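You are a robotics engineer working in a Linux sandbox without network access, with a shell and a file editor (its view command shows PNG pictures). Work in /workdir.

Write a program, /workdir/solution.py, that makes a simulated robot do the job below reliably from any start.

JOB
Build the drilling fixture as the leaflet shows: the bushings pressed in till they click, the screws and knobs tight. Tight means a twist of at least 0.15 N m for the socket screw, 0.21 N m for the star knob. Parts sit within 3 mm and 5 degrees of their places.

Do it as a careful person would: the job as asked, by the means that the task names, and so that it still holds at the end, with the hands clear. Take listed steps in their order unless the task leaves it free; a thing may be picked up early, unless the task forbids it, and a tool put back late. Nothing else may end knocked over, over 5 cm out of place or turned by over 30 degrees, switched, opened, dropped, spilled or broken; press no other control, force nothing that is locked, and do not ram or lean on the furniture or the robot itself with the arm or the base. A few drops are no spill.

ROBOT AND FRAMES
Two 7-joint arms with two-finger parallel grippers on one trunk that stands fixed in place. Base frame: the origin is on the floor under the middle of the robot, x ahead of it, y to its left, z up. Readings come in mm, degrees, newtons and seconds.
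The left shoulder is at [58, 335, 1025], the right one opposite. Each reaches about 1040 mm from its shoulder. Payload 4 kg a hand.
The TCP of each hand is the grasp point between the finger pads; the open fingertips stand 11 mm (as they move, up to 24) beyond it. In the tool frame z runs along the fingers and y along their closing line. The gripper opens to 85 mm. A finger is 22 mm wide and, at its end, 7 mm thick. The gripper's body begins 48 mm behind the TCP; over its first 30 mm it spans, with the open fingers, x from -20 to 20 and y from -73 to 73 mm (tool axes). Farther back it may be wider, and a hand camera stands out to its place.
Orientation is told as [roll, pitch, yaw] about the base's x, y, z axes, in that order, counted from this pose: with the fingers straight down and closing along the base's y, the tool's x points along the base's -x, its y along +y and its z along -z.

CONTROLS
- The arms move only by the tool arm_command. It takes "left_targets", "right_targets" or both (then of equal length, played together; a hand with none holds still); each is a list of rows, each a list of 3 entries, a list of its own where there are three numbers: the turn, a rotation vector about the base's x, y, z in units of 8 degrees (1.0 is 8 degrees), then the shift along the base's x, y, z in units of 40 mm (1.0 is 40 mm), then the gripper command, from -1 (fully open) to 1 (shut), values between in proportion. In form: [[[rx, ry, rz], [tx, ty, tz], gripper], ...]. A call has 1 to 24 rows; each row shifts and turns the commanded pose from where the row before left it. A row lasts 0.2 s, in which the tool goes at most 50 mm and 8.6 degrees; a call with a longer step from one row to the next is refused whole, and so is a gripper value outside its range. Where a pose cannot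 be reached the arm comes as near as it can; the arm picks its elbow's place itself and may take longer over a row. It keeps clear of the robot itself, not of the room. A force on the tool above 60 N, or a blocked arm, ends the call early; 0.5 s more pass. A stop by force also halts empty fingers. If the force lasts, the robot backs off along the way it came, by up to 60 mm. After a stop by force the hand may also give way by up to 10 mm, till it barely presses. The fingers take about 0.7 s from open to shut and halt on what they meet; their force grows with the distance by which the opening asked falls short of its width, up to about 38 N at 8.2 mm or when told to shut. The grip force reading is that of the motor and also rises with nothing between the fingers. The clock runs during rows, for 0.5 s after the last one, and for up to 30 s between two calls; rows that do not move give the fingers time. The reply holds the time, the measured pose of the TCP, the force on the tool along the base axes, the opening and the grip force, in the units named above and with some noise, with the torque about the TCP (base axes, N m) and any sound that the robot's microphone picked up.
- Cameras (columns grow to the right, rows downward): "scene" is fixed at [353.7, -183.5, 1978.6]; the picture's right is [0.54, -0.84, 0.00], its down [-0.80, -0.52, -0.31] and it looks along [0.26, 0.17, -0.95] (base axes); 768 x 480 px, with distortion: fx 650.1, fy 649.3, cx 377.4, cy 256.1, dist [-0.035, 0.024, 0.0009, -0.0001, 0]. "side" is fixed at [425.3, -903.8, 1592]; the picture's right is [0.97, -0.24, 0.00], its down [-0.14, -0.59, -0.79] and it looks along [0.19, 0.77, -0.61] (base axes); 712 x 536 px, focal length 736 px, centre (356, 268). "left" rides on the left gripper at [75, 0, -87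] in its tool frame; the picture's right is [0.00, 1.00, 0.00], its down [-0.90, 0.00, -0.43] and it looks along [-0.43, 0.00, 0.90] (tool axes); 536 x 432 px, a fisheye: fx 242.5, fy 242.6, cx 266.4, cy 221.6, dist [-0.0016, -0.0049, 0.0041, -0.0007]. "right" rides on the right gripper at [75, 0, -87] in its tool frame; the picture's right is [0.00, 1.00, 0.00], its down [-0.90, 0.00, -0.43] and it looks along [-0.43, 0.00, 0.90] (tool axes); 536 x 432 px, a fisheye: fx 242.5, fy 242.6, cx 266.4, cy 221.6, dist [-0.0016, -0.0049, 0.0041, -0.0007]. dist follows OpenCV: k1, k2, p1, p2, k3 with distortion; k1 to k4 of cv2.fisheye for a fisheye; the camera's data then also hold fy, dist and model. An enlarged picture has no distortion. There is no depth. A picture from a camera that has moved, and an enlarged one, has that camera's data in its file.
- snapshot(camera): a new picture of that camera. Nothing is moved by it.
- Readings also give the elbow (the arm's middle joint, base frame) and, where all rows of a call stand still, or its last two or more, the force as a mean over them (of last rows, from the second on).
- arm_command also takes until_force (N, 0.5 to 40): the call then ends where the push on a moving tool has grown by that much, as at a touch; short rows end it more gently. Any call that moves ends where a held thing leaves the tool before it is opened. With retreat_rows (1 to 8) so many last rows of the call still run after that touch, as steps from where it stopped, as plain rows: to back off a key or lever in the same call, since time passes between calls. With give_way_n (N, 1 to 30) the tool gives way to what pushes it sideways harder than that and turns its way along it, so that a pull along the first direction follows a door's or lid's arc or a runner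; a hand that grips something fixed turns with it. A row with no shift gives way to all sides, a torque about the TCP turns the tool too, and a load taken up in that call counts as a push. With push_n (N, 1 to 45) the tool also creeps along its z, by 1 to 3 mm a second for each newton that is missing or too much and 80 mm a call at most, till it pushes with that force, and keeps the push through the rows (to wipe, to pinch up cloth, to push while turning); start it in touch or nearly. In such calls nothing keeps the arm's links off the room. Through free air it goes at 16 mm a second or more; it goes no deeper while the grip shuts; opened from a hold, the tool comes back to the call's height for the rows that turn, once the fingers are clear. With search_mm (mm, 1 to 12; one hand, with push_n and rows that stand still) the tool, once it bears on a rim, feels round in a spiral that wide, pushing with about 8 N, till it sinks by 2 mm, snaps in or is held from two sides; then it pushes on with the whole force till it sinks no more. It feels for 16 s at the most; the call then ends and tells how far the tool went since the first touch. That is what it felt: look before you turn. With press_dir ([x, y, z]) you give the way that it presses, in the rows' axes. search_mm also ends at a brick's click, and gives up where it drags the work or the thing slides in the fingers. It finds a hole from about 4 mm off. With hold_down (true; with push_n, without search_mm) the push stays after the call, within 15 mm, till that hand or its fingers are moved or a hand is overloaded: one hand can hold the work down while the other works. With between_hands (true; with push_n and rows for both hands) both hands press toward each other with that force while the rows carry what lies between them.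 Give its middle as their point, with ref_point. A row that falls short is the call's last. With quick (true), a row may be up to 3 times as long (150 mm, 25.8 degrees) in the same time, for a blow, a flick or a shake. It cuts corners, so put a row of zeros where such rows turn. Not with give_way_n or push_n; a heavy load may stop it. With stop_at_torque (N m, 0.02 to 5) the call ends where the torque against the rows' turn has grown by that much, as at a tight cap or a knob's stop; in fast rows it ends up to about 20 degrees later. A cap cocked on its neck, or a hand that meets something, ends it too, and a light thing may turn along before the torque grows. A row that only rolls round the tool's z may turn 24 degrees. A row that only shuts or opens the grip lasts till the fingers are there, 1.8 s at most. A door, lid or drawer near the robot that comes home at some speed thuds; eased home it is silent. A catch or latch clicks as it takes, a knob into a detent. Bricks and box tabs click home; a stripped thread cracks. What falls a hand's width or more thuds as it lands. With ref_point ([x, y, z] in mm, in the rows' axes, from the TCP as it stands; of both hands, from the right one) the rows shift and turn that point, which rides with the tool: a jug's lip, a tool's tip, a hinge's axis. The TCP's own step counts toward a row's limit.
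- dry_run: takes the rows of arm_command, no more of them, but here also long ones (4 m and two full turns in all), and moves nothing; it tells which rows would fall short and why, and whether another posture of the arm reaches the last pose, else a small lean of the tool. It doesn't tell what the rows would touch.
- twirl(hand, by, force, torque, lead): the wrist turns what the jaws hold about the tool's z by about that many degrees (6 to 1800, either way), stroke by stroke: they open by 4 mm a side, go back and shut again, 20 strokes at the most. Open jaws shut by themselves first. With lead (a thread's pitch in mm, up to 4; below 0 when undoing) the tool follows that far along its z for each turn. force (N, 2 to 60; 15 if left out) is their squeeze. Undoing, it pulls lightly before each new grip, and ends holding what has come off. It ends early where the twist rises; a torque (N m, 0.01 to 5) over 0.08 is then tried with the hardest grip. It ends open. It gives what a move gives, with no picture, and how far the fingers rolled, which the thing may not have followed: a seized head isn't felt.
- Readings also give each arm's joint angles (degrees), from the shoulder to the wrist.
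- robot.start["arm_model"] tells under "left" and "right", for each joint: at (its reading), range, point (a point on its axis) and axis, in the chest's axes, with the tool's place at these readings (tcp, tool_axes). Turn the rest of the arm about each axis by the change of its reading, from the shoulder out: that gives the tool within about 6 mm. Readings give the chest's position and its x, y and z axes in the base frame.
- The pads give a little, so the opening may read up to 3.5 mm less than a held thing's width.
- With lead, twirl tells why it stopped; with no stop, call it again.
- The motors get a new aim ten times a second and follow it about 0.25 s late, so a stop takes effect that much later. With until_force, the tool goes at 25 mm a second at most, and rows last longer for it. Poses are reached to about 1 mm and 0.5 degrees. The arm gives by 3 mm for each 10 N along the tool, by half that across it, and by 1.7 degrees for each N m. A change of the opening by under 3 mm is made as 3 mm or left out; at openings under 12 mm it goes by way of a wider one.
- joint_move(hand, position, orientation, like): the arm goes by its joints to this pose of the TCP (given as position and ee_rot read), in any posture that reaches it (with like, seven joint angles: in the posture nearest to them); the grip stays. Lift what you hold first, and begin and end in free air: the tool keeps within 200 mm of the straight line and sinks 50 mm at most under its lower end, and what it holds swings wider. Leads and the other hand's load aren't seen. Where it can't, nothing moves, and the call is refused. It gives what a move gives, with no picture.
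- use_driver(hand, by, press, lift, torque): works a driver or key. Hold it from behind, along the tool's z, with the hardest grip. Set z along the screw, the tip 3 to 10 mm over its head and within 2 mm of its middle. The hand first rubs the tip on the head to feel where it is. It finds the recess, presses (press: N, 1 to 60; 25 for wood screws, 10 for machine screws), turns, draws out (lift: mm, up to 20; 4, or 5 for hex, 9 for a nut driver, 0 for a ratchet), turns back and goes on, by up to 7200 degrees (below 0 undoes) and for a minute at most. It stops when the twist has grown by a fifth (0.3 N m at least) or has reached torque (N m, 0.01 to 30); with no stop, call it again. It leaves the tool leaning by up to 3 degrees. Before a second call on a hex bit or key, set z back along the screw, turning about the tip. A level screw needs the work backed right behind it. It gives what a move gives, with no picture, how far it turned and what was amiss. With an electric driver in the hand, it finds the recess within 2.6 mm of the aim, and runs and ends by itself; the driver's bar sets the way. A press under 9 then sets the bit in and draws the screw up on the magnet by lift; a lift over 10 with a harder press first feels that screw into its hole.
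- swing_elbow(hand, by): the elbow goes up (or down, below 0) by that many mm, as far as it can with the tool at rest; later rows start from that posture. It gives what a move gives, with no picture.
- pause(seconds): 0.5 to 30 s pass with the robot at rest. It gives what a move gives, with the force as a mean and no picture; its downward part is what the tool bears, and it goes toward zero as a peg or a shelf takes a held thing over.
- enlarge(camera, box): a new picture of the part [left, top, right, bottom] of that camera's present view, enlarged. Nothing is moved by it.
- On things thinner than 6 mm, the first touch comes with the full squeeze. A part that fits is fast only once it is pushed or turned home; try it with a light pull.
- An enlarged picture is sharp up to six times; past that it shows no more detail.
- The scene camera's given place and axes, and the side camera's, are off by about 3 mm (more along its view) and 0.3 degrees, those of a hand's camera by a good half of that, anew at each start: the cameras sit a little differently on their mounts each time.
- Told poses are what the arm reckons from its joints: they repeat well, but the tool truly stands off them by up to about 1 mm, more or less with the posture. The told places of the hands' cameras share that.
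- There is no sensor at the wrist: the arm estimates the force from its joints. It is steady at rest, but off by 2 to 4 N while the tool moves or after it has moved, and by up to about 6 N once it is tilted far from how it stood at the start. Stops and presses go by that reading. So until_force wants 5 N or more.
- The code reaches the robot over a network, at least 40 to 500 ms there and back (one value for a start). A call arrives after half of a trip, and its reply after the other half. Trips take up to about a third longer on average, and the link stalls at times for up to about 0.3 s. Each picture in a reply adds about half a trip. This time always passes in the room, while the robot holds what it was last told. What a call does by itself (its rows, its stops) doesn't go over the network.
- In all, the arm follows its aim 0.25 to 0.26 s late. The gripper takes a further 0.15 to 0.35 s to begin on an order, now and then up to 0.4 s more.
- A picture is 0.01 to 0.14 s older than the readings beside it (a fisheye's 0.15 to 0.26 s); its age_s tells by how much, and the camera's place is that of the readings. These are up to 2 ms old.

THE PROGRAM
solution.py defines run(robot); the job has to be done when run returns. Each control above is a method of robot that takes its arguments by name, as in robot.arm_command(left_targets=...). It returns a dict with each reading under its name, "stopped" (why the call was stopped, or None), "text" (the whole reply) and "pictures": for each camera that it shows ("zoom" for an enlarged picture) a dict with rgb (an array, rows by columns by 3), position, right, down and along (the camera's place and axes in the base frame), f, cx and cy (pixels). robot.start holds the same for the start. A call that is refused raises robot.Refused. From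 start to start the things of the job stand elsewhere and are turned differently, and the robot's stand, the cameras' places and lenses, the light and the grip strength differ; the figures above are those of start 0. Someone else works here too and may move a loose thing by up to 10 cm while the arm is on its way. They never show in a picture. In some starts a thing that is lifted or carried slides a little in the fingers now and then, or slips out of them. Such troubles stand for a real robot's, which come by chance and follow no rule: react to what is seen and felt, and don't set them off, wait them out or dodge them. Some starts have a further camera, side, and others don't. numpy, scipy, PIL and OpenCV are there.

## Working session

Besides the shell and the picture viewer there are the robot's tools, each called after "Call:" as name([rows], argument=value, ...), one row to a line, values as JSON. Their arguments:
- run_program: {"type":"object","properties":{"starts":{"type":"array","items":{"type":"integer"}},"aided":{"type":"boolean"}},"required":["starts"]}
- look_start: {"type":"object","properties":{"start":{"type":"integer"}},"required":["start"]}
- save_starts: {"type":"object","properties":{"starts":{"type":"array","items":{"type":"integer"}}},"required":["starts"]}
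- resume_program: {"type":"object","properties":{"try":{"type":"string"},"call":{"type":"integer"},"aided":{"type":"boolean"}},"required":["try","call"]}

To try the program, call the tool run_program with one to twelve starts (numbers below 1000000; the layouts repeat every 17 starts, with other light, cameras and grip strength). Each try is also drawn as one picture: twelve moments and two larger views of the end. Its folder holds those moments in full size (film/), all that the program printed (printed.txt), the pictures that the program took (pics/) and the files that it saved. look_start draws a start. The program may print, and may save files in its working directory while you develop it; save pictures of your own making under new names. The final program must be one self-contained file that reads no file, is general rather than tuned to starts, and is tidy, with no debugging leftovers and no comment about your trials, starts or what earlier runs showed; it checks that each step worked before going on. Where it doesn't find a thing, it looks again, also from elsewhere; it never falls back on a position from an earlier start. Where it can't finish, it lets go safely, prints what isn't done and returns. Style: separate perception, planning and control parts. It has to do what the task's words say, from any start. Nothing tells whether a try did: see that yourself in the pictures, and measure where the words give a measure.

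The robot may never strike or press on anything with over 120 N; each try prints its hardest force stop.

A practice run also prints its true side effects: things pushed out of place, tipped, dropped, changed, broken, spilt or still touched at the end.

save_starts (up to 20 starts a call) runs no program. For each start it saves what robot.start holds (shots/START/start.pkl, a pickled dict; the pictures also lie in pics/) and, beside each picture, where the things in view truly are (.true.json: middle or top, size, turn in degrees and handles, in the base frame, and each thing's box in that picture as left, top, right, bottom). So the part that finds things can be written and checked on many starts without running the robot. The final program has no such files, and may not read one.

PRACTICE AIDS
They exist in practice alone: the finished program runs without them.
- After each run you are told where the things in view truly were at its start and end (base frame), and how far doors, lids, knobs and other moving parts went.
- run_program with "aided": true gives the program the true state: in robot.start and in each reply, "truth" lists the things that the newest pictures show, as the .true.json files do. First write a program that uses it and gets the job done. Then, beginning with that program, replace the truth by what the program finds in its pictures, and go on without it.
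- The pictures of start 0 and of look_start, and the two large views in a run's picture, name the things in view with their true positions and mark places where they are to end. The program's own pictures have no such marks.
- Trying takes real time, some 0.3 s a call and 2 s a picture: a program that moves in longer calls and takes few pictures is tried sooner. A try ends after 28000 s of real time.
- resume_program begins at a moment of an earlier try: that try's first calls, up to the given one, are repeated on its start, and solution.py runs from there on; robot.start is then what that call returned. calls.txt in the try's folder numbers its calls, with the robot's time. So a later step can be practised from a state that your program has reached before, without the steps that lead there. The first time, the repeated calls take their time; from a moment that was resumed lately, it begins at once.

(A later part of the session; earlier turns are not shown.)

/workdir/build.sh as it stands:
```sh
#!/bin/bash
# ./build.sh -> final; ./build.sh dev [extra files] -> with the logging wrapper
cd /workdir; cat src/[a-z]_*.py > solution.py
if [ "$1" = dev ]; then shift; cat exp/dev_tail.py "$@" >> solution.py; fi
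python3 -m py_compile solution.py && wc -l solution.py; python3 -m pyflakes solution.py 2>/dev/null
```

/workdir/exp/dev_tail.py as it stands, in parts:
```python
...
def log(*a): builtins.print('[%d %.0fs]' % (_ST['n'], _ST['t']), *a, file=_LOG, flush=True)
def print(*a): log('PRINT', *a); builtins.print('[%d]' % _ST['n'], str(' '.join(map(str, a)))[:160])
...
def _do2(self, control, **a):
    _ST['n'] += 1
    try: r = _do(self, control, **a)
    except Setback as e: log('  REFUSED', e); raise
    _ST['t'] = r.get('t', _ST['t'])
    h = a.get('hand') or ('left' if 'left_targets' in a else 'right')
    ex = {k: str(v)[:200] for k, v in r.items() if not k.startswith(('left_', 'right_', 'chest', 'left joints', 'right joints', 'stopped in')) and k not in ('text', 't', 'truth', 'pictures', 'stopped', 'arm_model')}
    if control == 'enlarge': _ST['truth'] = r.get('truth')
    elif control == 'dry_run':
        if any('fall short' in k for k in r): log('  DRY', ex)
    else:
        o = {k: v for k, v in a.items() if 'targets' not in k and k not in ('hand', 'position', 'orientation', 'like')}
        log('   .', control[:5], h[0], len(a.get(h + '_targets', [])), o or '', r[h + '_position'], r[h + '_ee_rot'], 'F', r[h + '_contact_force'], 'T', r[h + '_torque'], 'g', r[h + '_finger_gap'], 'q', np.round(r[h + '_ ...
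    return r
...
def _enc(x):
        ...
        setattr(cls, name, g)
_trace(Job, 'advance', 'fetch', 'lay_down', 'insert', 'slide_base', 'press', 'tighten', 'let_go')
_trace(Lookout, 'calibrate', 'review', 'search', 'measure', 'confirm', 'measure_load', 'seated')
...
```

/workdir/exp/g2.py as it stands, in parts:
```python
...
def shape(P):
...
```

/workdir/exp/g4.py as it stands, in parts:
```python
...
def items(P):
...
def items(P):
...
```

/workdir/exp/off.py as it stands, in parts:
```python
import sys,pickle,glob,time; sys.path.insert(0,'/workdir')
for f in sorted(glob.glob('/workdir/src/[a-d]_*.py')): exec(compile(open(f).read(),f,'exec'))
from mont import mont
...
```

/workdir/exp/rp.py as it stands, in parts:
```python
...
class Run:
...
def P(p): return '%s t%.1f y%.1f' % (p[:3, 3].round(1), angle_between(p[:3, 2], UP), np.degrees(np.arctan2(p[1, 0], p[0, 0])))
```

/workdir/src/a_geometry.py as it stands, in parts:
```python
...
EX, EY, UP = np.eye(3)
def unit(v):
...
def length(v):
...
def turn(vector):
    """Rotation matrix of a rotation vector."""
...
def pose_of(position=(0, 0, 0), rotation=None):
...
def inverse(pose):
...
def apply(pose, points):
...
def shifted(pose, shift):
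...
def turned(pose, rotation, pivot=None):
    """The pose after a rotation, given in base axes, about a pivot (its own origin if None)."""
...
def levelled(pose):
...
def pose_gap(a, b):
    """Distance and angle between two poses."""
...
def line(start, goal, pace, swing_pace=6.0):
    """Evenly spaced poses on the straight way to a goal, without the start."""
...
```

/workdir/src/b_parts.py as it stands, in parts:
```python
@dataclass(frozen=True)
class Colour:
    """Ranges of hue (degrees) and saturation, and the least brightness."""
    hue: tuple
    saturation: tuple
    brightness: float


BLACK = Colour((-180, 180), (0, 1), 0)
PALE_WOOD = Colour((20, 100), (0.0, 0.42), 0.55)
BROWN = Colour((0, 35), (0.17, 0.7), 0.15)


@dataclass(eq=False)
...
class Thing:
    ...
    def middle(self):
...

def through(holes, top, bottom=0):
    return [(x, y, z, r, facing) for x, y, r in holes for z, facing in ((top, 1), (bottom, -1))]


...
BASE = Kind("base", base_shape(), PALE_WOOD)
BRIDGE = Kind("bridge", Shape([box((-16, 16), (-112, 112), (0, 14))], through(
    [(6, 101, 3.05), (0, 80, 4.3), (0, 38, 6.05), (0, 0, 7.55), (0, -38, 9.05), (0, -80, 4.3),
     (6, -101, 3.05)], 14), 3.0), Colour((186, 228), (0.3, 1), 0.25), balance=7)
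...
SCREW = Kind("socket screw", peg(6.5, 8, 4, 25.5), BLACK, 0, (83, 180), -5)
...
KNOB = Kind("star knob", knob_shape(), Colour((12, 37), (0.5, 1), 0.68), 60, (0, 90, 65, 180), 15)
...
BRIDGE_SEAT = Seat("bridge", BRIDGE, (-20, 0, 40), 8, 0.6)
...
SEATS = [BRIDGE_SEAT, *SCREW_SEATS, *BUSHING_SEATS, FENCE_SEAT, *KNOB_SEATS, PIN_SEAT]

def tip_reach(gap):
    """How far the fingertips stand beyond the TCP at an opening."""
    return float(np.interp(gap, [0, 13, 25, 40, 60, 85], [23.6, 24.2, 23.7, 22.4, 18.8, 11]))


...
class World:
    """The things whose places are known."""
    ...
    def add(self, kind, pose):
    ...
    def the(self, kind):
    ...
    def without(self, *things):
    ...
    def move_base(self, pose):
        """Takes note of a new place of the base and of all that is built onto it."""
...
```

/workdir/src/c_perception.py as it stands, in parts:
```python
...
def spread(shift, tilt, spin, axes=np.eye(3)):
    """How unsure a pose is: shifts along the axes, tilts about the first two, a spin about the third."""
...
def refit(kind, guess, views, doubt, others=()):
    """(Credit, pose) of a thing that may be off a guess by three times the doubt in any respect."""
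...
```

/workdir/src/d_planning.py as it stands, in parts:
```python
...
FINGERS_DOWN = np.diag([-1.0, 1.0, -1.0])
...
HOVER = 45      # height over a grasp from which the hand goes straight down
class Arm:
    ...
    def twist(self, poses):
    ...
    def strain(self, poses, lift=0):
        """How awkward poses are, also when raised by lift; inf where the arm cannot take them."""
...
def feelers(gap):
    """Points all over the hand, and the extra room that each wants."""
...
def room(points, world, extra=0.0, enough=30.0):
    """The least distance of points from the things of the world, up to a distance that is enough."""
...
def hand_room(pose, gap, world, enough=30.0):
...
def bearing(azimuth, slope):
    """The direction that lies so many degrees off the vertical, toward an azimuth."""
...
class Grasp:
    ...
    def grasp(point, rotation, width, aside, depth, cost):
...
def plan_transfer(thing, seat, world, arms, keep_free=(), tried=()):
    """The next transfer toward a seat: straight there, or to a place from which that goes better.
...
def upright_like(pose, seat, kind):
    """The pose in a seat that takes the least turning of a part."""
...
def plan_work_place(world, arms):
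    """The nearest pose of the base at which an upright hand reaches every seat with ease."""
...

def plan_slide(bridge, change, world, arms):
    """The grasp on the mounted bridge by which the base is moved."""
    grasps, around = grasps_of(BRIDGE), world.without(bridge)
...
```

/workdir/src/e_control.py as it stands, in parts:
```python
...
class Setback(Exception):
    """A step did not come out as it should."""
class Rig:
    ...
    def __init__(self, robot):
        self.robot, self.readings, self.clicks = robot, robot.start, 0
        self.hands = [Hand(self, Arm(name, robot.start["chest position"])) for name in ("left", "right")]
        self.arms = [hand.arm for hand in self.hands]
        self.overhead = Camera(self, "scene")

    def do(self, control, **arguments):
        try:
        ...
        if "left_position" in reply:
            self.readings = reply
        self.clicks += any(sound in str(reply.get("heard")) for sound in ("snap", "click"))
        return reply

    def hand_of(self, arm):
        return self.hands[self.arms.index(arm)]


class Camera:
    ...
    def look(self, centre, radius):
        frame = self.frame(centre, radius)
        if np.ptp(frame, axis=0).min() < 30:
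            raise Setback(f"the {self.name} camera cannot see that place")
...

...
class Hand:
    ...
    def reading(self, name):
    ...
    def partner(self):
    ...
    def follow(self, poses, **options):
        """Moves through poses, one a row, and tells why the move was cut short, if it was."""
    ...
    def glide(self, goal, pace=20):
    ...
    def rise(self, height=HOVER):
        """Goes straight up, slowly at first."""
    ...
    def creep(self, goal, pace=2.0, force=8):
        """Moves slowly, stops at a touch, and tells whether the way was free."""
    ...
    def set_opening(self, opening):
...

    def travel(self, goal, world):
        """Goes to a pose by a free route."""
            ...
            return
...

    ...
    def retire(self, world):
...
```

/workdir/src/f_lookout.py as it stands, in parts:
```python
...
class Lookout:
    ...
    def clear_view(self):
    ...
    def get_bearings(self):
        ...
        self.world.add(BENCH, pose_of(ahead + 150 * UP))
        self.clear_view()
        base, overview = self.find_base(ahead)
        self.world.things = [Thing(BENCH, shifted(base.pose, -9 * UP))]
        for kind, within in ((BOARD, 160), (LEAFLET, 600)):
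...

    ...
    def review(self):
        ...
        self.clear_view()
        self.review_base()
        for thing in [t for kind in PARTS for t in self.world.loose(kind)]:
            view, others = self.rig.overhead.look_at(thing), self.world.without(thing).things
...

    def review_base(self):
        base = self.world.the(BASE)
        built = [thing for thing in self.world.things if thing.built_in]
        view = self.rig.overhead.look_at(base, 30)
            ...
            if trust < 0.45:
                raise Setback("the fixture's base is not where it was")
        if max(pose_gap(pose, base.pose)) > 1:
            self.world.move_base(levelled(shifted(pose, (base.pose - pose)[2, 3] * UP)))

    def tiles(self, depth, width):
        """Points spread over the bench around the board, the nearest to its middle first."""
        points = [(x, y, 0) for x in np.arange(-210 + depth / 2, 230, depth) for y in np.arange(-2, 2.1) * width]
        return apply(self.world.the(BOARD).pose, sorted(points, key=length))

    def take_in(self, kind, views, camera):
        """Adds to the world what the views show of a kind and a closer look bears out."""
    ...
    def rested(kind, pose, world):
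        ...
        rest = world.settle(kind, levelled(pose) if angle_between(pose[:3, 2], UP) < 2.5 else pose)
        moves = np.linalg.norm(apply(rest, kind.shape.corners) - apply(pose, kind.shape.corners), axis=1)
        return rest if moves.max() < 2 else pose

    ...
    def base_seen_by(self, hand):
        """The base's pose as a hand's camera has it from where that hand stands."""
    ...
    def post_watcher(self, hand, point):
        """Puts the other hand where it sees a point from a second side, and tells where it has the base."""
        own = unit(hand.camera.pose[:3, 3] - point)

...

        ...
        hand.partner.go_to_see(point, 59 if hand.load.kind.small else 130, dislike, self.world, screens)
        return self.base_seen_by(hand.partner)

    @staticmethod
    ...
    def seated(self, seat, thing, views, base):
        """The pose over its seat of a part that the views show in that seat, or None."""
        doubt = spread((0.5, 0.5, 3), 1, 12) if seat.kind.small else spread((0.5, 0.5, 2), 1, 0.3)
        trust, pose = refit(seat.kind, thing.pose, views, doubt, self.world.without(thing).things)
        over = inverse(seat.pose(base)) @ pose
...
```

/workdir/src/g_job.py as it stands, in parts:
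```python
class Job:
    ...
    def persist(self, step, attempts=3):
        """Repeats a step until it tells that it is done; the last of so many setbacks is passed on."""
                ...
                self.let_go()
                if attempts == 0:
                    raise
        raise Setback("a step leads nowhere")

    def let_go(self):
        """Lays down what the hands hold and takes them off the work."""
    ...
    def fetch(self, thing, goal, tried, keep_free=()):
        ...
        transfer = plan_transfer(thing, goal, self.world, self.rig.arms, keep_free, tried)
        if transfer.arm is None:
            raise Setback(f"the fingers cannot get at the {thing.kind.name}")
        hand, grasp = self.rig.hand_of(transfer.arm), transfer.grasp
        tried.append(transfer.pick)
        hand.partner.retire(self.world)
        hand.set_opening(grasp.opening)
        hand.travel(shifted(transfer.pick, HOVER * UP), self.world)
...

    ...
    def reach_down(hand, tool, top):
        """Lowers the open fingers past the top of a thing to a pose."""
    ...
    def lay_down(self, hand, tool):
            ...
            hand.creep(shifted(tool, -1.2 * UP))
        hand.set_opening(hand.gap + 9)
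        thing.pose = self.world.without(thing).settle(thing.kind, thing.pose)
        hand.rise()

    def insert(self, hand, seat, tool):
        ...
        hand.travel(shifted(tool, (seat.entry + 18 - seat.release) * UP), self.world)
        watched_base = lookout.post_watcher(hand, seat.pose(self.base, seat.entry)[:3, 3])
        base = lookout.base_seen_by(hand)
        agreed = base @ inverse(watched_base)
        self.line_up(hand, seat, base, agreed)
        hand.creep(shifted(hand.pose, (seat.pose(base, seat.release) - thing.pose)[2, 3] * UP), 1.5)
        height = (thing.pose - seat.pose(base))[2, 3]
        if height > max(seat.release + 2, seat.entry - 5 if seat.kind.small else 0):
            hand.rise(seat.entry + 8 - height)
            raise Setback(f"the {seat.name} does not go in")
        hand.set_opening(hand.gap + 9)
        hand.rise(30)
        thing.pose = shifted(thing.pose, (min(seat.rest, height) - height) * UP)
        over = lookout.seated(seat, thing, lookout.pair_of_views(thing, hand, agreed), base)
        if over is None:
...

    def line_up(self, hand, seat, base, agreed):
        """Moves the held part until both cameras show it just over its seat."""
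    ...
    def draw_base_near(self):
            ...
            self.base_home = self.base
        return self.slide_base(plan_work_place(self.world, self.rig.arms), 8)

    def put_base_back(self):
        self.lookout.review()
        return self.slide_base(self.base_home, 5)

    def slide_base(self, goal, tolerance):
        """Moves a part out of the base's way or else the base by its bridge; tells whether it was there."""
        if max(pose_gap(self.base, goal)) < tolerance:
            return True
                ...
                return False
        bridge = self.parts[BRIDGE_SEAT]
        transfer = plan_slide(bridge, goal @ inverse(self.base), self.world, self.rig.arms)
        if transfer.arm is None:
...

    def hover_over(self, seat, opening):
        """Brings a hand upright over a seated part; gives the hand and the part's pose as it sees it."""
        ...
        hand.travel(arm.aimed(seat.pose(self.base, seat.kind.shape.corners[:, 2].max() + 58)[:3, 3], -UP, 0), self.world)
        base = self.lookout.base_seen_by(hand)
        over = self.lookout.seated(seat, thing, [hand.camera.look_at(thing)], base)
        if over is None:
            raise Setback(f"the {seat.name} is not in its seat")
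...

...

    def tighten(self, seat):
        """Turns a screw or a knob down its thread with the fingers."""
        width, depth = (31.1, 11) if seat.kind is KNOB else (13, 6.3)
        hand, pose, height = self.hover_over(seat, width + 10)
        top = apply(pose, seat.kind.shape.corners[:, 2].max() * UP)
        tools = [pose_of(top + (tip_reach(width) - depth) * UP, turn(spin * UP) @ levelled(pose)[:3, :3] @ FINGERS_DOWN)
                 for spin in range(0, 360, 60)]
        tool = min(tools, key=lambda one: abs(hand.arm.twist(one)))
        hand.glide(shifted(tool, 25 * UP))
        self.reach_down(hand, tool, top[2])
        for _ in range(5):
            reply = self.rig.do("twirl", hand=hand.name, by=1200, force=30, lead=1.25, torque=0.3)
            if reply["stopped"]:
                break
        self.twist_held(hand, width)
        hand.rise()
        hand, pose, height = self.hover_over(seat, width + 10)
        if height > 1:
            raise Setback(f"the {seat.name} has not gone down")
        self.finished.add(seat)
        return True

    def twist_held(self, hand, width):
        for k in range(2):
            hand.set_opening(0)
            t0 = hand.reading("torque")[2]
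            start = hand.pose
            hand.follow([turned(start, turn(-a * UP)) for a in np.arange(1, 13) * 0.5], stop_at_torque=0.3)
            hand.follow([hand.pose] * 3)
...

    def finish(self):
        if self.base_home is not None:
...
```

```bash
cd /workdir; cat > ed.py <<'E'
def sub(f,a,b,n=1):
    import glob
    f=glob.glob('/workdir/src/'+f+'_*.py')[0] if len(f)==1 else f
    s=open(f).read(); assert s.count(a)>=1,('missing',f,a[:60]); assert n==0 or s.count(a)==n,('count',s.count(a),a[:60]); open(f,'w').write(s.replace(a,b))
def between(f,a,z,b):
    import glob
    f=glob.glob('/workdir/src/'+f+'_*.py')[0] if len(f)==1 else f
    s=open(f).read(); i=s.index(a); j=s.index(z,i+1) if z else len(s); open(f,'w').write(s[:i]+b+s[j:])
E
python3 - <<'E'
from ed import *
sub('e','''        self.robot, self.readings, self.clicks = robot, robot.start, 0
''','''        self.robot, self.readings, self.clicks = robot, robot.start, 0
        self.at_rest = True
''')
sub('e','''            self.readings = reply
''','''            self.readings, self.at_rest = reply, control == "pause"
''')
sub('e','''    def hand_of(self, arm):''','''    def come_to_rest(self):
        if not self.at_rest:
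            self.do("pause", seconds=0.6)

    def hand_of(self, arm):''')
sub('e','''        frame = self.frame(centre, radius)
        if np.ptp''','''        self.rig.come_to_rest()
        frame = self.frame(centre, radius)
        if np.ptp''')
sub('e','''    def travel(self, goal, world):''','''    def twirl(self, **arguments):
        """Turns what is between the fingers and tells whether it has begun to resist."""
        reply = self.rig.do("twirl", hand=self.name, **arguments)
        if reply["stopped"] and "twist" not in reply["stopped"]:
            raise Setback(f"the turning was stopped: {reply['stopped']}")
        return bool(reply["stopped"]) or reply["fingers rolled"] < 100 * reply["strokes"]

    def twist_borne(self, angle):
        """Grips, turns clockwise by a small angle and measures the twist that goes away on letting go."""
        opening, start = self.opening, self.pose
        self.set_opening(0)
        self.follow([turned(self.pose, turn(part * angle * start[:3, 2])) for part in (1 / 3, 2 / 3, 1)])
        holding = self.reading("torque")
        self.set_opening(opening)
        return float((self.reading("torque") - holding) @ start[:3, 2])

    def travel(self, goal, world):''')
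sub('f','''spread((0.5, 0.5, 3), 1, 12) if seat.kind.small else spread((0.5, 0.5, 2), 1, 0.3)
        trust, pose = refit(seat.kind, thing.pose, views, doubt,''','''spread((0.05, 0.05, 3), 0.2, 12) if seat.kind.small else spread((0.5, 0.5, 2), 1, 0.3)
        guess = upright_like(thing.pose, seat.pose(base, (thing.pose - seat.pose(base))[2, 3]), seat.kind)
        trust, pose = refit(seat.kind, guess, views, doubt,''')
sub('b','''def tip_reach(gap):''','''@dataclass
class Thread:
    """How the fingers take a screw or a knob to turn it, and the twist in N m at which it is tight."""
    width: float
    depth: float
    tight: float
    pitch: float = 1.25


THREADS = {SCREW: Thread(13, 6.3, 0.15), KNOB: Thread(31.1, 11, 0.21)}


def tip_reach(gap):''')
between('g','    def tighten(self, seat):','    def finish(self):','''    def tighten(self, seat):
        """Turns a screw or a knob down its thread; tells whether it is down and has borne its twist."""
        thread = THREADS[seat.kind]
        hand, pose, height = self.hover_over(seat, seat.kind.shape.size[0] + 9)
        if height < 2.5 and seat in self.finished:
            return True
        self.finished.discard(seat)
        top = apply(pose, seat.kind.shape.corners[:, 2].max() * UP)
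        tool = pose_of(top + (tip_reach(thread.width) - thread.depth) * UP, levelled(pose)[:3, :3] @ FINGERS_DOWN)
        tool = min((turned(tool, turn(spin * UP)) for spin in range(0, 360, 60)), key=lambda t: abs(hand.arm.twist(t)))
        hand.glide(shifted(tool, 25 * UP))
        self.reach_down(hand, tool, top[2])
        for _ in range(4):
            if hand.twirl(by=1200, force=30, lead=thread.pitch, torque=0.33):
                break
        if seat.kind is SCREW:
            hand.twirl(by=200, force=60, torque=0.4)
        twists = [0, 0]
        while len(twists) < 13 and twists[-2] < thread.tight + 0.03:
            twists = sorted(twists + [hand.twist_borne(6 if seat.kind is SCREW else 3)])
        hand.rise()
        if twists[-2] < thread.tight:
            raise Setback(f"the {seat.name} bears only {twists[-2]:.2f} N m")
        print(f"The {seat.name} bears {twists[-2]:.2f} N m.")
        self.finished.add(seat)
        return False

''')
between('g','''        watched_base = lookout.post_watcher''','''        hand.set_opening(hand.gap + 9)
        hand.rise(30)''','''        lookout.post_watcher(hand, seat.pose(self.base, seat.entry)[:3, 3])
        for aside in (0 * EX, 0 * EX, *(0.9 * bearing(azimuth, 90) for azimuth in (0, 180, 90, 270))):
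            base = lookout.base_seen_by(hand)
            agreed = base @ inverse(lookout.base_seen_by(hand.partner))
            self.line_up(hand, seat, shifted(base, aside), agreed)
            hand.creep(shifted(hand.pose, (seat.pose(base, seat.release) - thing.pose)[2, 3] * UP), 1.5, 11)
            height = (thing.pose - seat.pose(base))[2, 3]
            if height < max(seat.release + 2, seat.entry - 5 if seat.kind.small else 0):
                break
            hand.rise(seat.entry + 6 - height)
        else:
            raise Setback(f"the {seat.name} does not go in")
''')
sub('f','''from a second side, and tells where it has the base."""''','''from a second side."""''')
sub('f','''        return self.base_seen_by(hand.partner)
''','')
sub('g','''        base = self.lookout.base_seen_by(hand)
        over = self.lookout.seated(seat, thing, [hand''','''        base = self.lookout.base_seen_by(hand)
        self.lookout.note_base(base)
        over = self.lookout.seated(seat, thing, [hand''')
sub('f','''                raise Setback("the fixture's base is not where it was")
        if max(pose_gap(pose, base.pose)) > 1:
            self.world.move_base(levelled(shifted(pose, (base.pose - pose)[2, 3] * UP)))
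''','''                raise Setback("the fixture's base is not where it was")
        self.note_base(pose)

    def note_base(self, pose):
        """Takes a sighting of the base as its new place if it has plainly moved."""
        known = self.world.the(BASE).pose
        pose = levelled(shifted(pose, (known - pose)[2, 3] * UP))
        if mismatch(BASE, pose, known) > 1.5:
            self.world.move_base(pose)
''')
sub('f','''        moves = np.linalg.norm(apply(rest, kind.shape.corners) - apply(pose, kind.shape.corners), axis=1)
        return rest if moves.max() < 2 else pose''','''        return rest if mismatch(kind, rest, pose) < 2 else pose''')
sub('b','''def through(holes''','''def mismatch(kind, a, b):
    """The farthest that a point of a thing moves from one pose to another."""
    return np.linalg.norm(apply(a, kind.shape.corners) - apply(b, kind.shape.corners), axis=1).max()


def through(holes''')
sub('g','''                if attempts == 0:
                    raise
''','''                if attempts == 0:
                    raise
                with suppress(Setback):
                    self.lookout.review_base()
''')
sub('f','''        self.clear_view()
        self.review_base()
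''','''        self.review_base()
''')
sub('f','''    def review_base(self):
''','''    def review_base(self):
        self.clear_view()
''')
# pushing
sub('d','''def plan_slide(bridge''','''def free_run(thing, world):
    """The sideways shift toward the robot after which a bar still has room for a finger before it."""
    way = unit(thing.pose[:3, 0] * (1, 1, 0)) * -np.sign(thing.pose[0, 0])
    points, others = apply(thing.pose, thing.kind.shape.points) + 3 * UP, world.without(thing)
    blocked = next((far for far in range(24, 124, 4) if room(points + far * way, others) < 0), 124)
    return (blocked - 24) * way


def plan_push(thing, shift, world, arms):
    """The arm and the first and last pose of shut fingers that push a thing along, or None."""
    way, others = unit(shift), world.without(thing)
    floor = thing.middle[2] - thing.kind.shape.size[2] / 2
    heading = np.degrees(np.arctan2(way[1], way[0]))
    options = []
    for yaw, lean in itertools.product(range(0, 360, 90), range(-10, 46, 5)):
        rotation = turn(heading * UP) @ turn(lean * EY) @ turn(yaw * UP) @ FINGERS_DOWN
        start = pose_of(thing.middle - tip_reach(0) * rotation[:, 2], rotation)
        start = shifted(start, (floor + 4 - apply(start, feelers(0)[0])[:, 2].min()) * UP)
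        while hand_room(start, 0, World([thing]), 5) < 5:
            start = shifted(start, -way)
        path = np.array([start] + line(start, shifted(start, shift + 5 * way), 8))
        if min(hand_room(pose, 0, others, 3) for pose in path) > 2:
            options += [(arm.strain(path, HOVER).max(), arm, path[0], path[-1]) for arm in arms]
    best = min(options, key=lambda option: option[0], default=[np.inf])
    return best[1:] if np.isfinite(best[0]) else None


def plan_slide(bridge''')
sub('g','''        if transfer.arm is None:
            raise Setback(f"the fingers cannot get at the {thing.kind.name}")
        hand, grasp''','''        if transfer.arm is None:
            if not thing.kind.small and not keep_free:
                self.persist(self.draw_base_near)
                self.push(thing, free_run(thing, self.world))
            raise Setback(f"the fingers cannot get at the {thing.kind.name}")
        hand, grasp''')
sub('g','''        if max(pose_gap(self.base, goal)) < tolerance:''','''        if mismatch(BASE, self.base, goal) < tolerance:''')
sub('g','''plan_work_place(self.world, self.rig.arms), 8)''','''plan_work_place(self.world, self.rig.arms), 12)''')
sub('g','''self.slide_base(self.base_home, 5)''','''self.slide_base(self.base_home, 2.5)''')
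sub('g','''        bridge = self.parts[BRIDGE_SEAT]
''','''        bridge = self.parts.get(BRIDGE_SEAT)
        if bridge is None:
            self.push(self.world.the(BASE), (goal - self.base)[0, 3] * self.base[:3, 0])
            return True
''')
sub('g','''    def hover_over(self''','''    def push(self, thing, shift):
        plan = plan_push(thing, shift, self.world, self.rig.arms) if length(shift) > 3 else None
        if plan is None:
            raise Setback(f"the {thing.kind.name} cannot be pushed along")
        arm, start, end = plan
        hand = self.rig.hand_of(arm)
        hand.partner.retire(self.world)
        hand.set_opening(0)
        hand.travel(shifted(start, HOVER * UP), self.world)
        if hand.creep(start, 4):
            hand.creep(end, 4, 20)
            thing.pose = shifted(thing.pose, shift + (hand.pose - end)[:3, 3] * (1, 1, 0))
            hand.glide(shifted(hand.pose, -4 * unit(shift)))
        hand.rise()

    def hover_over(self''')
sub('exp/dev_tail.py','''    elif control == 'dry_run':''','''    elif control == 'pause': pass
    elif control == 'dry_run':''')
sub('exp/dev_tail.py',''''tighten', 'let_go')''',''''tighten', 'let_go', 'push')
_tb = Hand.twist_borne
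def _tb2(self, a): r = _tb(self, a); log('  TWIST %.2f' % r); return r
Hand.twist_borne = _tb2
_STATES = {}
_pe0 = Job.persist
def _pe1(self, step, *a):
    def step2():
        _STATES[_ST['n']] = dict(things=_enc(self.world.things), err=[c.error for c in (self.rig.overhead, *(h.camera for h in self.rig.hands))], opening=[h.opening for h in self.rig.hands],
            parts={SEATS.index(s): self.world.things.index(t) for s, t in self.parts.items()}, finished=[SEATS.index(s) for s in self.finished], home=self.base_home)
        pickle.dump(_STATES, open('states.pkl', 'wb')); log('STATE')
        return step()
    return _pe0(self, step2, *a)
Job.persist = _pe1''')
E
bash build.sh dev; export OMP_NUM_THREADS=1; python3 - <<'E'
exec(open('exp/rp.py').read())
R=Run('011_start11')
ids=[i for i,r in enumerate(R.rec) if r[0]=='plan_transfer']
_,a,r=R[ids[1]];thing,seat,w,arms=a[:4];thing=w.the(BRIDGE)
print(free_run(thing,w));t=time.time()
b=w.the(BASE);g=plan_work_place(w,arms);sh=(g-b.pose)[0,3]*b.pose[:3,0];p=plan_push(b,sh,w,arms);print(sh,p[0].name,P(p[1]),P(p[2]),time.time()-t)
b.pose=shifted(b.pose,sh);sh=free_run(thing,w);p=plan_push(thing,sh,w,arms);print(sh,p[0].name,P(p[1]),P(p[2]))
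thing.pose=shifted(thing.pose,sh);r=plan_transfer(thing,BRIDGE_SEAT.pose(b.pose,.6),w,arms);print(r.cost,r.fitting,r.grasp.exact,P(r.pick))
E
```

```text
2145 solution.py
[-28.     0.37  -0.  ]
[-70.    -0.02  -0.  ] right [ 821.  -149.9  779.2] t160.0 y0.0 [ 746.  -150.   779.2] t160.0 y0.0 4.909292936325073
[-95.99   1.26  -0.  ] right [ 893.9 -136.4  778.9] t145.0 y-0.8 [ 792.9 -135.   778.9] t145.0 y-0.8
2.2400446605339206 True True [ 771.3 -142.   776. ] t160.0 y89.2
```

Call:
run_program(starts=[0,1,2,4,6,7,10,11,13,14])

```text
start 0: the simulator could not run this start; take another

start 1: the program ran to its end; ended at 3219 s after 1261 calls; force stops 0; side effects: none; picture: runs/015_start1/film.png
truly, at the start (base frame, mm): bushing bridge middle [838.0, 223.0, 754.0], turned 142.0 degrees; fixture fence middle [677.0, 233.0, 758.0], turned -73.0 degrees; stop pin middle [747.0, -345.0, 773.0], turned -90.0 degrees; socket screw middle [695.0, -402.0, 754.0], turned -178.0 degrees; socket screw middle [540.0, -318.0, 751.0], turned -171.0 degrees; star knob middle [560.0, 12.0, 762.0], turned 98.0 degrees; star knob middle [614.0, -128.0, 762.0], turned 102.0 degrees; red drill bushing middle [705.0, -345.0, 770.0], turned -90.0 degrees; yellow drill bushing middle [610.0, -345.0, 770.0], turned -90.0 degrees; green drill bushing middle [657.0, -345.0, 770.0], turned -90.0 degrees; t-handle hex key middle [760.0, -435.0, 812.0], turned -90.0 degrees; drilling fixture base middle [725.0, -150.0, 777.0], turned -90.0 degrees
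truly, at the end (base frame, mm): bushing bridge middle [704.0, -148.0, 796.0], turned -90.0 degrees; fixture fence middle [774.0, -148.0, 778.0], turned -90.0 degrees; stop pin middle [668.0, -192.0, 769.0], turned -40.0 degrees; socket screw middle [704.0, -228.0, 794.0], turned 157.0 degrees; socket screw middle [704.0, -68.0, 794.0], turned 106.0 degrees; star knob middle [774.0, -218.0, 802.0], turned 90.0 degrees; star knob middle [774.0, -78.0, 802.0], turned 90.0 degrees; red drill bushing middle [704.0, -110.0, 802.0], turned -60.0 degrees; yellow drill bushing middle [704.0, -148.0, 802.0], turned -74.0 degrees; green drill bushing middle [704.0, -186.0, 802.0], turned -65.0 degrees
[316] Setback: the fingers missed the socket screw.
[442] Setback: joint_move was refused: it found no way there; nothing moved.
[537] Setback: the turning was stopped: the grip shut on nothing.
[586] The left screw bears 0.18 N m.
[607] Setback: the turning was stopped: the grip shut on nothing.
[658] The right screw bears 0.25 N m.
[1034] The left knob bears 0.56 N m.
[1132] The right knob bears 0.37 N m.
[1261] The drilling fixture is built.
[1261] real 5270 cpu 373 sim 3218

start 2: the simulator could not run this start; take another

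start 4: the program ran to its end; ended at 2940 s after 1146 calls; force stops 0; side effects: none; picture: runs/015_start4/film.png
truly, at the start (base frame, mm): bushing bridge middle [715.0, 100.0, 763.0], turned 0.0 degrees; fixture fence middle [715.0, 32.0, 767.0], turned 0.0 degrees; stop pin middle [747.0, -345.0, 773.0], turned -90.0 degrees; socket screw middle [565.0, -429.0, 754.0], turned -122.0 degrees; socket screw middle [698.0, -420.0, 754.0], turned -67.0 degrees; star knob middle [745.0, 157.0, 762.0], turned -27.0 degrees; star knob middle [814.0, 299.0, 753.0], turned -121.0 degrees; red drill bushing middle [705.0, -345.0, 770.0], turned -90.0 degrees; yellow drill bushing middle [610.0, -345.0, 770.0], turned -90.0 degrees; green drill bushing middle [657.0, -345.0, 770.0], turned -90.0 degrees; t-handle hex key middle [760.0, -435.0, 812.0], turned -90.0 degrees; fixture parts board middle [715.0, -150.0, 769.0], turned -90.0 degrees; drilling fixture base middle [725.0, -150.0, 777.0], turned -90.0 degrees
truly, at the end (base frame, mm): bushing bridge middle [703.0, -150.0, 796.0], turned -90.0 degrees; fixture fence middle [773.0, -149.0, 778.0], turned 90.0 degrees; stop pin middle [668.0, -195.0, 769.0], turned -35.0 degrees; socket screw middle [704.0, -230.0, 794.0], turned 163.0 degrees; socket screw middle [703.0, -70.0, 794.0], turned 150.0 degrees; star knob middle [774.0, -220.0, 802.0], turned -91.0 degrees; star knob middle [773.0, -80.0, 802.0], turned -147.0 degrees; red drill bushing middle [703.0, -112.0, 802.0], turned -63.0 degrees; yellow drill bushing middle [703.0, -150.0, 802.0], turned -65.0 degrees; green drill bushing middle [703.0, -188.0, 802.0], turned -61.0 degrees
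[365] The left screw bears 0.21 N m.
[409] The right screw bears 0.19 N m.
[773] Setback: the star knob cannot be made out in the fingers.
[874] The left knob bears 0.41 N m.
[913] Setback: the fixture's base is not where it was.
[966] Setback: the star knob cannot be made out in the fingers.
[1058] The right knob bears 0.59 N m.
[1146] The drilling fixture is built.
[1146] real 4741 cpu 299 sim 2940

start 6: the program ran to its end; ended at 2438 s after 1185 calls; force stops 0; side effects: none; picture: runs/015_start6/film.png
truly, at the start (base frame, mm): bushing bridge middle [774.0, 298.0, 757.0], turned 85.0 degrees; fixture fence middle [715.0, 132.0, 767.0], turned 0.0 degrees; stop pin middle [747.0, -245.0, 773.0], turned -90.0 degrees; socket screw middle [818.0, -207.0, 754.0], turned 55.0 degrees; socket screw middle [550.0, -62.0, 754.0], turned 120.0 degrees; star knob middle [855.0, 292.0, 762.0], turned 125.0 degrees; star knob middle [711.0, 366.0, 753.0], turned -96.0 degrees; red drill bushing middle [705.0, -245.0, 770.0], turned -90.0 degrees; yellow drill bushing middle [610.0, -245.0, 770.0], turned -90.0 degrees; green drill bushing middle [657.0, -245.0, 770.0], turned -90.0 degrees; t-handle hex key middle [760.0, -335.0, 812.0], turned -90.0 degrees
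truly, at the end (base frame, mm): bushing bridge middle [603.0, -52.0, 796.0], turned -93.0 degrees; fixture fence middle [673.0, -55.0, 778.0], turned -93.0 degrees; stop pin middle [747.0, -245.0, 773.0], turned -90.0 degrees; socket screw middle [599.0, -132.0, 794.0], turned 85.0 degrees; socket screw middle [607.0, 28.0, 794.0], turned -174.0 degrees; star knob middle [624.0, 95.0, 762.0], turned -177.0 degrees; star knob middle [644.0, 10.0, 782.0], turned 178.0 degrees; red drill bushing middle [605.0, -14.0, 802.0], turned -50.0 degrees; yellow drill bushing middle [603.0, -52.0, 802.0], turned -75.0 degrees; green drill bushing middle [601.0, -90.0, 802.0], turned -60.0 degrees; hinge box middle [610.0, -685.0, 748.0], turned -6.0 degrees
[237] Setback: the fingers missed the socket screw.
[284] Setback: the fingers missed the socket screw.
[477] The left screw bears 0.20 N m.
[510] The right screw bears 0.22 N m.
[847] Setback: the star knob cannot be made out in the fingers.
[911] Setback: the star knob cannot be made out in the fingers.
[945] Setback: the star knob is not where it was seen.
[974] Setback: the star knob is no longer where it was.
[1003] Setback: the star knob is no longer where it was.
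[1027] Setback: the star knob is not where it was seen.
[1114] Setback: the star knob cannot be made out in the fingers.
[1116] Giving up: the star knob cannot be made out in the fingers.
[1145] Setback: the fingers cannot get at the star knob.
[1164] Setback: the fingers cannot get at the star knob.
[1182] Setback: the fingers cannot get at the star knob.
[1182] Not done: the base is not back in its place.
[1185] Not done: left knob, right knob, stop pin.
[1185] real 4158 cpu 426 sim 2438

start 7: the program ran to its end; ended at 939 s after 492 calls; force stops 0; side effects: none; picture: runs/015_start7/film.png
truly, at the start (base frame, mm): bushing bridge middle [598.0, 332.0, 759.0], turned 131.0 degrees; fixture fence middle [867.0, 170.0, 760.0], turned -92.0 degrees; stop pin middle [747.0, -145.0, 773.0], turned -90.0 degrees; socket screw middle [665.0, -210.0, 754.0], turned -104.0 degrees; socket screw middle [621.0, 28.0, 754.0], turned -150.0 degrees; star knob middle [822.0, 368.0, 762.0], turned -50.0 degrees; star knob middle [732.0, 396.0, 762.0], turned 56.0 degrees; red drill bushing middle [705.0, -145.0, 770.0], turned -90.0 degrees; yellow drill bushing middle [610.0, -145.0, 770.0], turned -90.0 degrees; green drill bushing middle [657.0, -145.0, 770.0], turned -90.0 degrees; t-handle hex key middle [760.0, -235.0, 812.0], turned -90.0 degrees; drilling fixture base middle [725.0, 50.0, 777.0], turned -90.0 degrees; fixture parts board middle [715.0, 50.0, 769.0], turned -90.0 degrees
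truly, at the end (base frame, mm): bushing bridge middle [705.0, 50.0, 796.0], turned -90.0 degrees; fixture fence middle [867.0, 170.0, 760.0], turned -92.0 degrees; stop pin middle [747.0, -145.0, 773.0], turned -90.0 degrees; socket screw middle [665.0, -210.0, 754.0], turned -104.0 degrees; socket screw middle [590.0, 330.0, 754.0], turned -66.0 degrees; star knob middle [822.0, 368.0, 762.0], turned -49.0 degrees; star knob middle [732.0, 396.0, 762.0], turned 56.0 degrees; red drill bushing middle [705.0, -145.0, 770.0], turned -90.0 degrees; yellow drill bushing middle [610.0, -145.0, 770.0], turned -90.0 degrees; green drill bushing middle [657.0, -145.0, 770.0], turned -90.0 degrees; hinge box middle [610.0, -585.0, 748.0], turned -6.0 degrees
[179] Setback: the right arm cannot follow its route.
[233] Setback: the right arm cannot follow its route.
[290] Setback: the right arm cannot follow its route.
[353] Setback: the right arm cannot follow its route.
[364] Setback: joint_move was refused: it found no way there; nothing moved.
[418] Setback: the right arm cannot follow its route.
[482] Setback: the right arm cannot follow its route.
[489] Giving up: the right arm cannot follow its route.
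[492] Not done: left screw, right screw, red bushing, yellow bushing, green bushing, fence, left knob, right knob, stop pin.
[492] real 2341 cpu 251 sim 939

start 10: the program ran to its end; ended at 3499 s after 1216 calls; force stops 0; side effects: none; picture: runs/015_start10/film.png
truly, at the start (base frame, mm): bushing bridge middle [612.0, 192.0, 756.0], turned 58.0 degrees; fixture fence middle [715.0, 32.0, 767.0], turned 0.0 degrees; stop pin middle [747.0, -345.0, 773.0], turned -90.0 degrees; socket screw middle [570.0, -110.0, 754.0], turned -109.0 degrees; socket screw middle [623.0, -421.0, 754.0], turned 168.0 degrees; star knob middle [834.0, 258.0, 753.0], turned 155.0 degrees; star knob middle [906.0, -23.0, 755.0], turned 104.0 degrees; red drill bushing middle [705.0, -345.0, 770.0], turned -90.0 degrees; yellow drill bushing middle [610.0, -345.0, 770.0], turned -90.0 degrees; green drill bushing middle [657.0, -345.0, 770.0], turned -90.0 degrees; t-handle hex key middle [760.0, -435.0, 812.0], turned -90.0 degrees; fixture parts board middle [715.0, -150.0, 769.0], turned -90.0 degrees; drilling fixture base middle [725.0, -150.0, 777.0], turned -90.0 degrees
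truly, at the end (base frame, mm): bushing bridge middle [702.0, -148.0, 796.0], turned -90.0 degrees; fixture fence middle [772.0, -149.0, 778.0], turned 90.0 degrees; stop pin middle [666.0, -194.0, 769.0], turned -41.0 degrees; socket screw middle [702.0, -68.0, 794.0], turned 164.0 degrees; socket screw middle [702.0, -228.0, 794.0], turned -150.0 degrees; star knob middle [772.0, -78.0, 802.0], turned 104.0 degrees; star knob middle [772.0, -218.0, 802.0], turned 121.0 degrees; red drill bushing middle [702.0, -110.0, 802.0], turned -63.0 degrees; yellow drill bushing middle [702.0, -148.0, 802.0], turned -66.0 degrees; green drill bushing middle [702.0, -186.0, 802.0], turned -60.0 degrees
[364] The left screw bears 0.19 N m.
[385] Setback: the turning was stopped: the grip shut on nothing.
[409] Setback: the turning was stopped: the grip shut on nothing.
[452] The right screw bears 0.19 N m.
[837] The left knob bears 0.43 N m.
[962] The right knob bears 0.45 N m.
[1213] Not done: the base is not back in its place.
[1216] The drilling fixture is built.
[1216] real 5154 cpu 246 sim 3499

start 11: the simulator could not run this start; take another

start 13: the simulator could not run this start; take another

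start 14: the program ran to its end; ended at 3593 s after 1592 calls; force stops 0; side effects: none; picture: runs/015_start14/film.png
truly, at the start (base frame, mm): bushing bridge middle [717.0, 464.0, 752.0], turned 152.0 degrees; fixture fence middle [715.0, 232.0, 767.0], turned 0.0 degrees; stop pin middle [747.0, -145.0, 773.0], turned -90.0 degrees; socket screw middle [718.0, -109.0, 754.0], turned -87.0 degrees; socket screw middle [851.0, -57.0, 754.0], turned -178.0 degrees; star knob middle [507.0, 70.0, 756.0], turned -87.0 degrees; star knob middle [581.0, 148.0, 762.0], turned -117.0 degrees; red drill bushing middle [705.0, -145.0, 770.0], turned -90.0 degrees; yellow drill bushing middle [610.0, -145.0, 770.0], turned -90.0 degrees; green drill bushing middle [657.0, -145.0, 770.0], turned -90.0 degrees; hinge box middle [610.0, -585.0, 748.0], turned -6.0 degrees; drilling fixture base middle [725.0, 50.0, 777.0], turned -90.0 degrees; fixture parts board middle [715.0, 50.0, 769.0], turned -90.0 degrees; shelf pin box middle [715.0, -590.0, 749.0], turned 5.0 degrees
truly, at the end (base frame, mm): bushing bridge middle [702.0, 49.0, 796.0], turned -90.0 degrees; fixture fence middle [773.0, 49.0, 778.0], turned 90.0 degrees; stop pin middle [667.0, 4.0, 769.0], turned -33.0 degrees; socket screw middle [702.0, -31.0, 794.0], turned 173.0 degrees; socket screw middle [703.0, 129.0, 794.0], turned 127.0 degrees; star knob middle [772.0, -21.0, 802.0], turned 114.0 degrees; star knob middle [773.0, 119.0, 802.0], turned -119.0 degrees; red drill bushing middle [703.0, 87.0, 802.0], turned -43.0 degrees; yellow drill bushing middle [702.0, 49.0, 802.0], turned -73.0 degrees; green drill bushing middle [702.0, 11.0, 802.0], turned -57.0 degrees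; hinge box middle [610.0, -585.0, 748.0], turned -6.0 degrees
[477] Setback: the left screw bears only 0.07 N m.
[521] The left screw bears 0.24 N m.
[568] The right screw bears 0.18 N m.
[911] Setback: the fence does not keep still in the fingers.
[1033] Setback: the fence cannot be made out in the fingers.
[1205] The left knob bears 0.42 N m.
[1288] The right knob bears 0.42 N m.
[1294] Setback: the right knob is not in its seat.
[1332] Setback: the left hand has no free way.
[1589] Not done: the base is not back in its place.
[1592] The drilling fixture is built.
[1592] real 5460 cpu 413 sim 3593
```

```bash
cd /workdir; ls -d runs/015*; for s in 0 2 11 13; do ls runs/015_start$s 2>/dev/null | tr '\n' ' '; tail -2 runs/015_start$s/log.txt 2>/dev/null| cut -c1-150; done; du -sh runs/015*; df -h . | tail -1; free -m; cat /sys/fs/cgroup/memory.events /sys/fs/cgroup/memory.peak /sys/fs/cgroup/cpu.stat 2>/dev/null; ls /tmp
```

```text
runs/015_start0
runs/015_start1
runs/015_start10
runs/015_start11
runs/015_start13
runs/015_start14
runs/015_start2
runs/015_start4
runs/015_start6
runs/015_start7
log.txt pics printed.txt solution.py states.pkl [66 108s]   #64 find star knob [0.96 0.78 0.58] [851.9 196.1 749.8] t0.2 y51.6 (0.6s)
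[66 108s]   #66 find star knob [0.99 0.74 0.48] [721.  246.  749.8] t0.3 y12.6 (0.6s)
log.txt pics printed.txt solution.py states.pkl [67 112s]   #64 find star knob [0.99 0.97 0.76] [556.1  22.8 749.5] t0.5 y14.1 (0.8s)
[67 112s]   #66 find star knob [0.96 0.85 0.48] [794.7 244.7 749.5] t0.3 y34.1 (0.5s)
log.txt pics printed.txt solution.py states.pkl [66 129s]   #57 find fence [0.86 0.59 0.28] [715.   31.8 756.1] t0.0 y90.0 (2.6s)
[66 129s]   #58 find fence [0.52 0.52 0.51] [ 487.4 -757.6  740.2] t0.0 y0.0 (1.8s)
log.txt pics printed.txt solution.py states.pkl [68 109s]   #66 find star knob [0.91 0.47 0.46] [787.4 326.2 740.4] t0.3 y29.3 (0.8s)
[68 109s]   #68 find star knob [0.99 0.9  0.56] [851.2  36.9 749.5] t0.1 y-4.2 (1.1s)
14M	runs/015_start0
159M	runs/015_start1
127M	runs/015_start10
13M	runs/015_start11
14M	runs/015_start13
163M	runs/015_start14
13M	runs/015_start2
146M	runs/015_start4
184M	runs/015_start6
83M	runs/015_start7
/dev/vda        252G  3.4G   78G   5% /
               total        used        free      shared  buff/cache   available
Mem:            3984         334        3598          13         284        3650
Swap:              0           0           0
bash_jobs.1000
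bash_tool_6a202c6b-d139-4e89-bad5-c63ddcf2a740
cal.pkl
l.png
line_io_timeout_responses
p.png
t1.py
t2.py
t3.py
t4.py
t5.py
t6.py
v.py
```

```bash
cd /workdir; cat > L <<'E'
#!/bin/bash
# L run from to [all]: log lines without / with moves
awk -F'[[ ]' -v a=$2 -v b=$3 '$2>=a && $2<=b' /workdir/runs/$1/log.txt | if [ -z "$4" ]; then grep -vE '^\S+ \S+    \. arm_c [^S]*$'; else cat; fi | sed -E "s/ T \[[^]]*\]//; s/ \([0-9.]+s\)$//; s/\{'by[^}]*\}//; s/ +/ /g; s/\{'until_force': ([0-9]+)\}/uf\1/; s/ [0-9]+s\]/]/" | cut -c1-${W:-210}
E
chmod +x L; ./L 015_start7 165 180 a; ./L 015_start1 436 443 a
```

```text
[165] #189 fit socket screw [620.8 36.3 756. ] t84.3 y-174.2 d[ 0.16 -0.41 0. ] a0.5
[165] #190 credit socket screw 0.89
[166] . arm_c l 7 uf8 [619.6, 44.6, 792.2] [-0.4, 24.4, 95.2] F [0.4, 2.0, 0.4] g 21.6 q [-13 73 -69 78 55 53 32] 
[167] . arm_c l 1 [620.4, 45.8, 792.5] [0.1, 24.0, 96.3] F [0.7, 2.8, -0.2] g 21.6 q [-13 73 -69 77 55 53 32] 
[168] . arm_c l 1 [619.9, 44.9, 792.5] [0.0, 24.8, 95.7] F [-1.2, 2.0, 0.5] g 21.6 q [-14 73 -69 78 55 53 32] 
[169] . arm_c l 1 [620.2, 46.0, 792.3] [0.0, 24.0, 95.8] F [0.6, 1.4, -0.1] g 21.6 q [-13 73 -69 77 55 53 32] 
[170] . arm_c l 1 [619.4, 44.8, 792.2] [0.1, 24.0, 95.8] F [1.1, 2.4, -1.2] g 21.6 q [-13 73 -69 77 55 53 32] 
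[171] . arm_c l 1 [620.1, 45.9, 792.5] [0.0, 24.8, 95.7] F [0.2, 0.7, 1.2] g 21.6 q [-14 73 -69 78 55 53 33] 
[172] . arm_c l 8 uf8 [620.0, 45.4, 777.4] [-0.1, 24.4, 96.2] F [-0.8, 0.2, -1.1] g 21.6 q [-13 74 -68 78 56 51 32] 
[173] . arm_c l 1 [619.9, 45.1, 777.1] [-0.1, 24.4, 96.2] F [-0.1, 0.9, -0.2] g 12.8 q [-13 74 -68 78 56 51 32] 
[174] . arm_c l 8 [619.4, 44.9, 822.2] [-0.1, 24.4, 96.1] F [0.2, 1.0, -0.1] g 12.8 q [-14 70 -71 77 53 55 32] 
[174] >> insert left left screw
[176] . arm_c l 16 [695.1, 112.4, 858.7] [-0.2, -60.0, 60.0] F [2.4, -0.5, 0.6] g 12.8 q [ 31 75 -33 47 86 99 55] 
[177] DRY {'right hand would fall short': 'row 4, 5, 19, 20, 21, 22 (row 4: joint 6 at its end (1 is at the shoulder); short by 32.0 mm and 2.0 degrees; no clear posture reaches the last pose from here)'}
[178] . joint r 0 [320.4, -600.3, 1079.6] [0.3, 0.2, 133.8] F [-0.4, 0.2, -1.8] g 85.2 q [-85 14 -50 89 11 81 -12] 
[179] DRY {'right hand would fall short': 'row 4, 5, 19, 20, 21, 22 (row 4: joint 6 at its end (1 is at the shoulder); short by 32.0 mm and 2.0 degrees; no clear posture reaches the last pose from here)'}
[179] PRINT Setback: the right arm cannot follow its route.
[179] >> let_go
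[179] >> lay_down left
[436] >> seated right screw socket screw
[436] #404 refit socket screw 0.80 [ 704.6 -230.9 810.7] t0.1 y-152.2 d[ 0.16 0.03 -1.03] a14.9
[436] SEATED right screw [0.1 0. 7. ] t0.2 y-152.3
[436] STATE
[436] >> review
[438] . arm_c l 24 [418.9, 397.3, 1018.0] [9.3, -8.1, -151.3] F [-2.6, -0.7, 0.4] g 22.1 q [-60 23 -56 96 8 75 -26] 
[439] . arm_c l 10 [320.6, 599.8, 1080.4] [-0.2, 0.1, -134.0] F [-1.1, -0.4, -0.2] g 22.1 q [-85 14 -50 89 11 82 -12] 
[441] . arm_c r 24 [320.7, -599.9, 1080.3] [-0.1, 0.2, 133.7] F [-0.7, -0.6, -1.4] g 21.4 q [ 6 14 66 92 168 -82 -165] 
[442] REFUSED joint_move was refused: it found no way there; nothing moved
[442] PRINT Setback: joint_move was refused: it found no way there; nothing moved.
[442] >> let_go
[443] . joint r 0 [320.8, -600.1, 1080.3] [-0.1, 0.5, 133.6] F [0.5, 0.7, -1.1] g 21.4 q [-85 13 -48 90 10 81 -11] 
```

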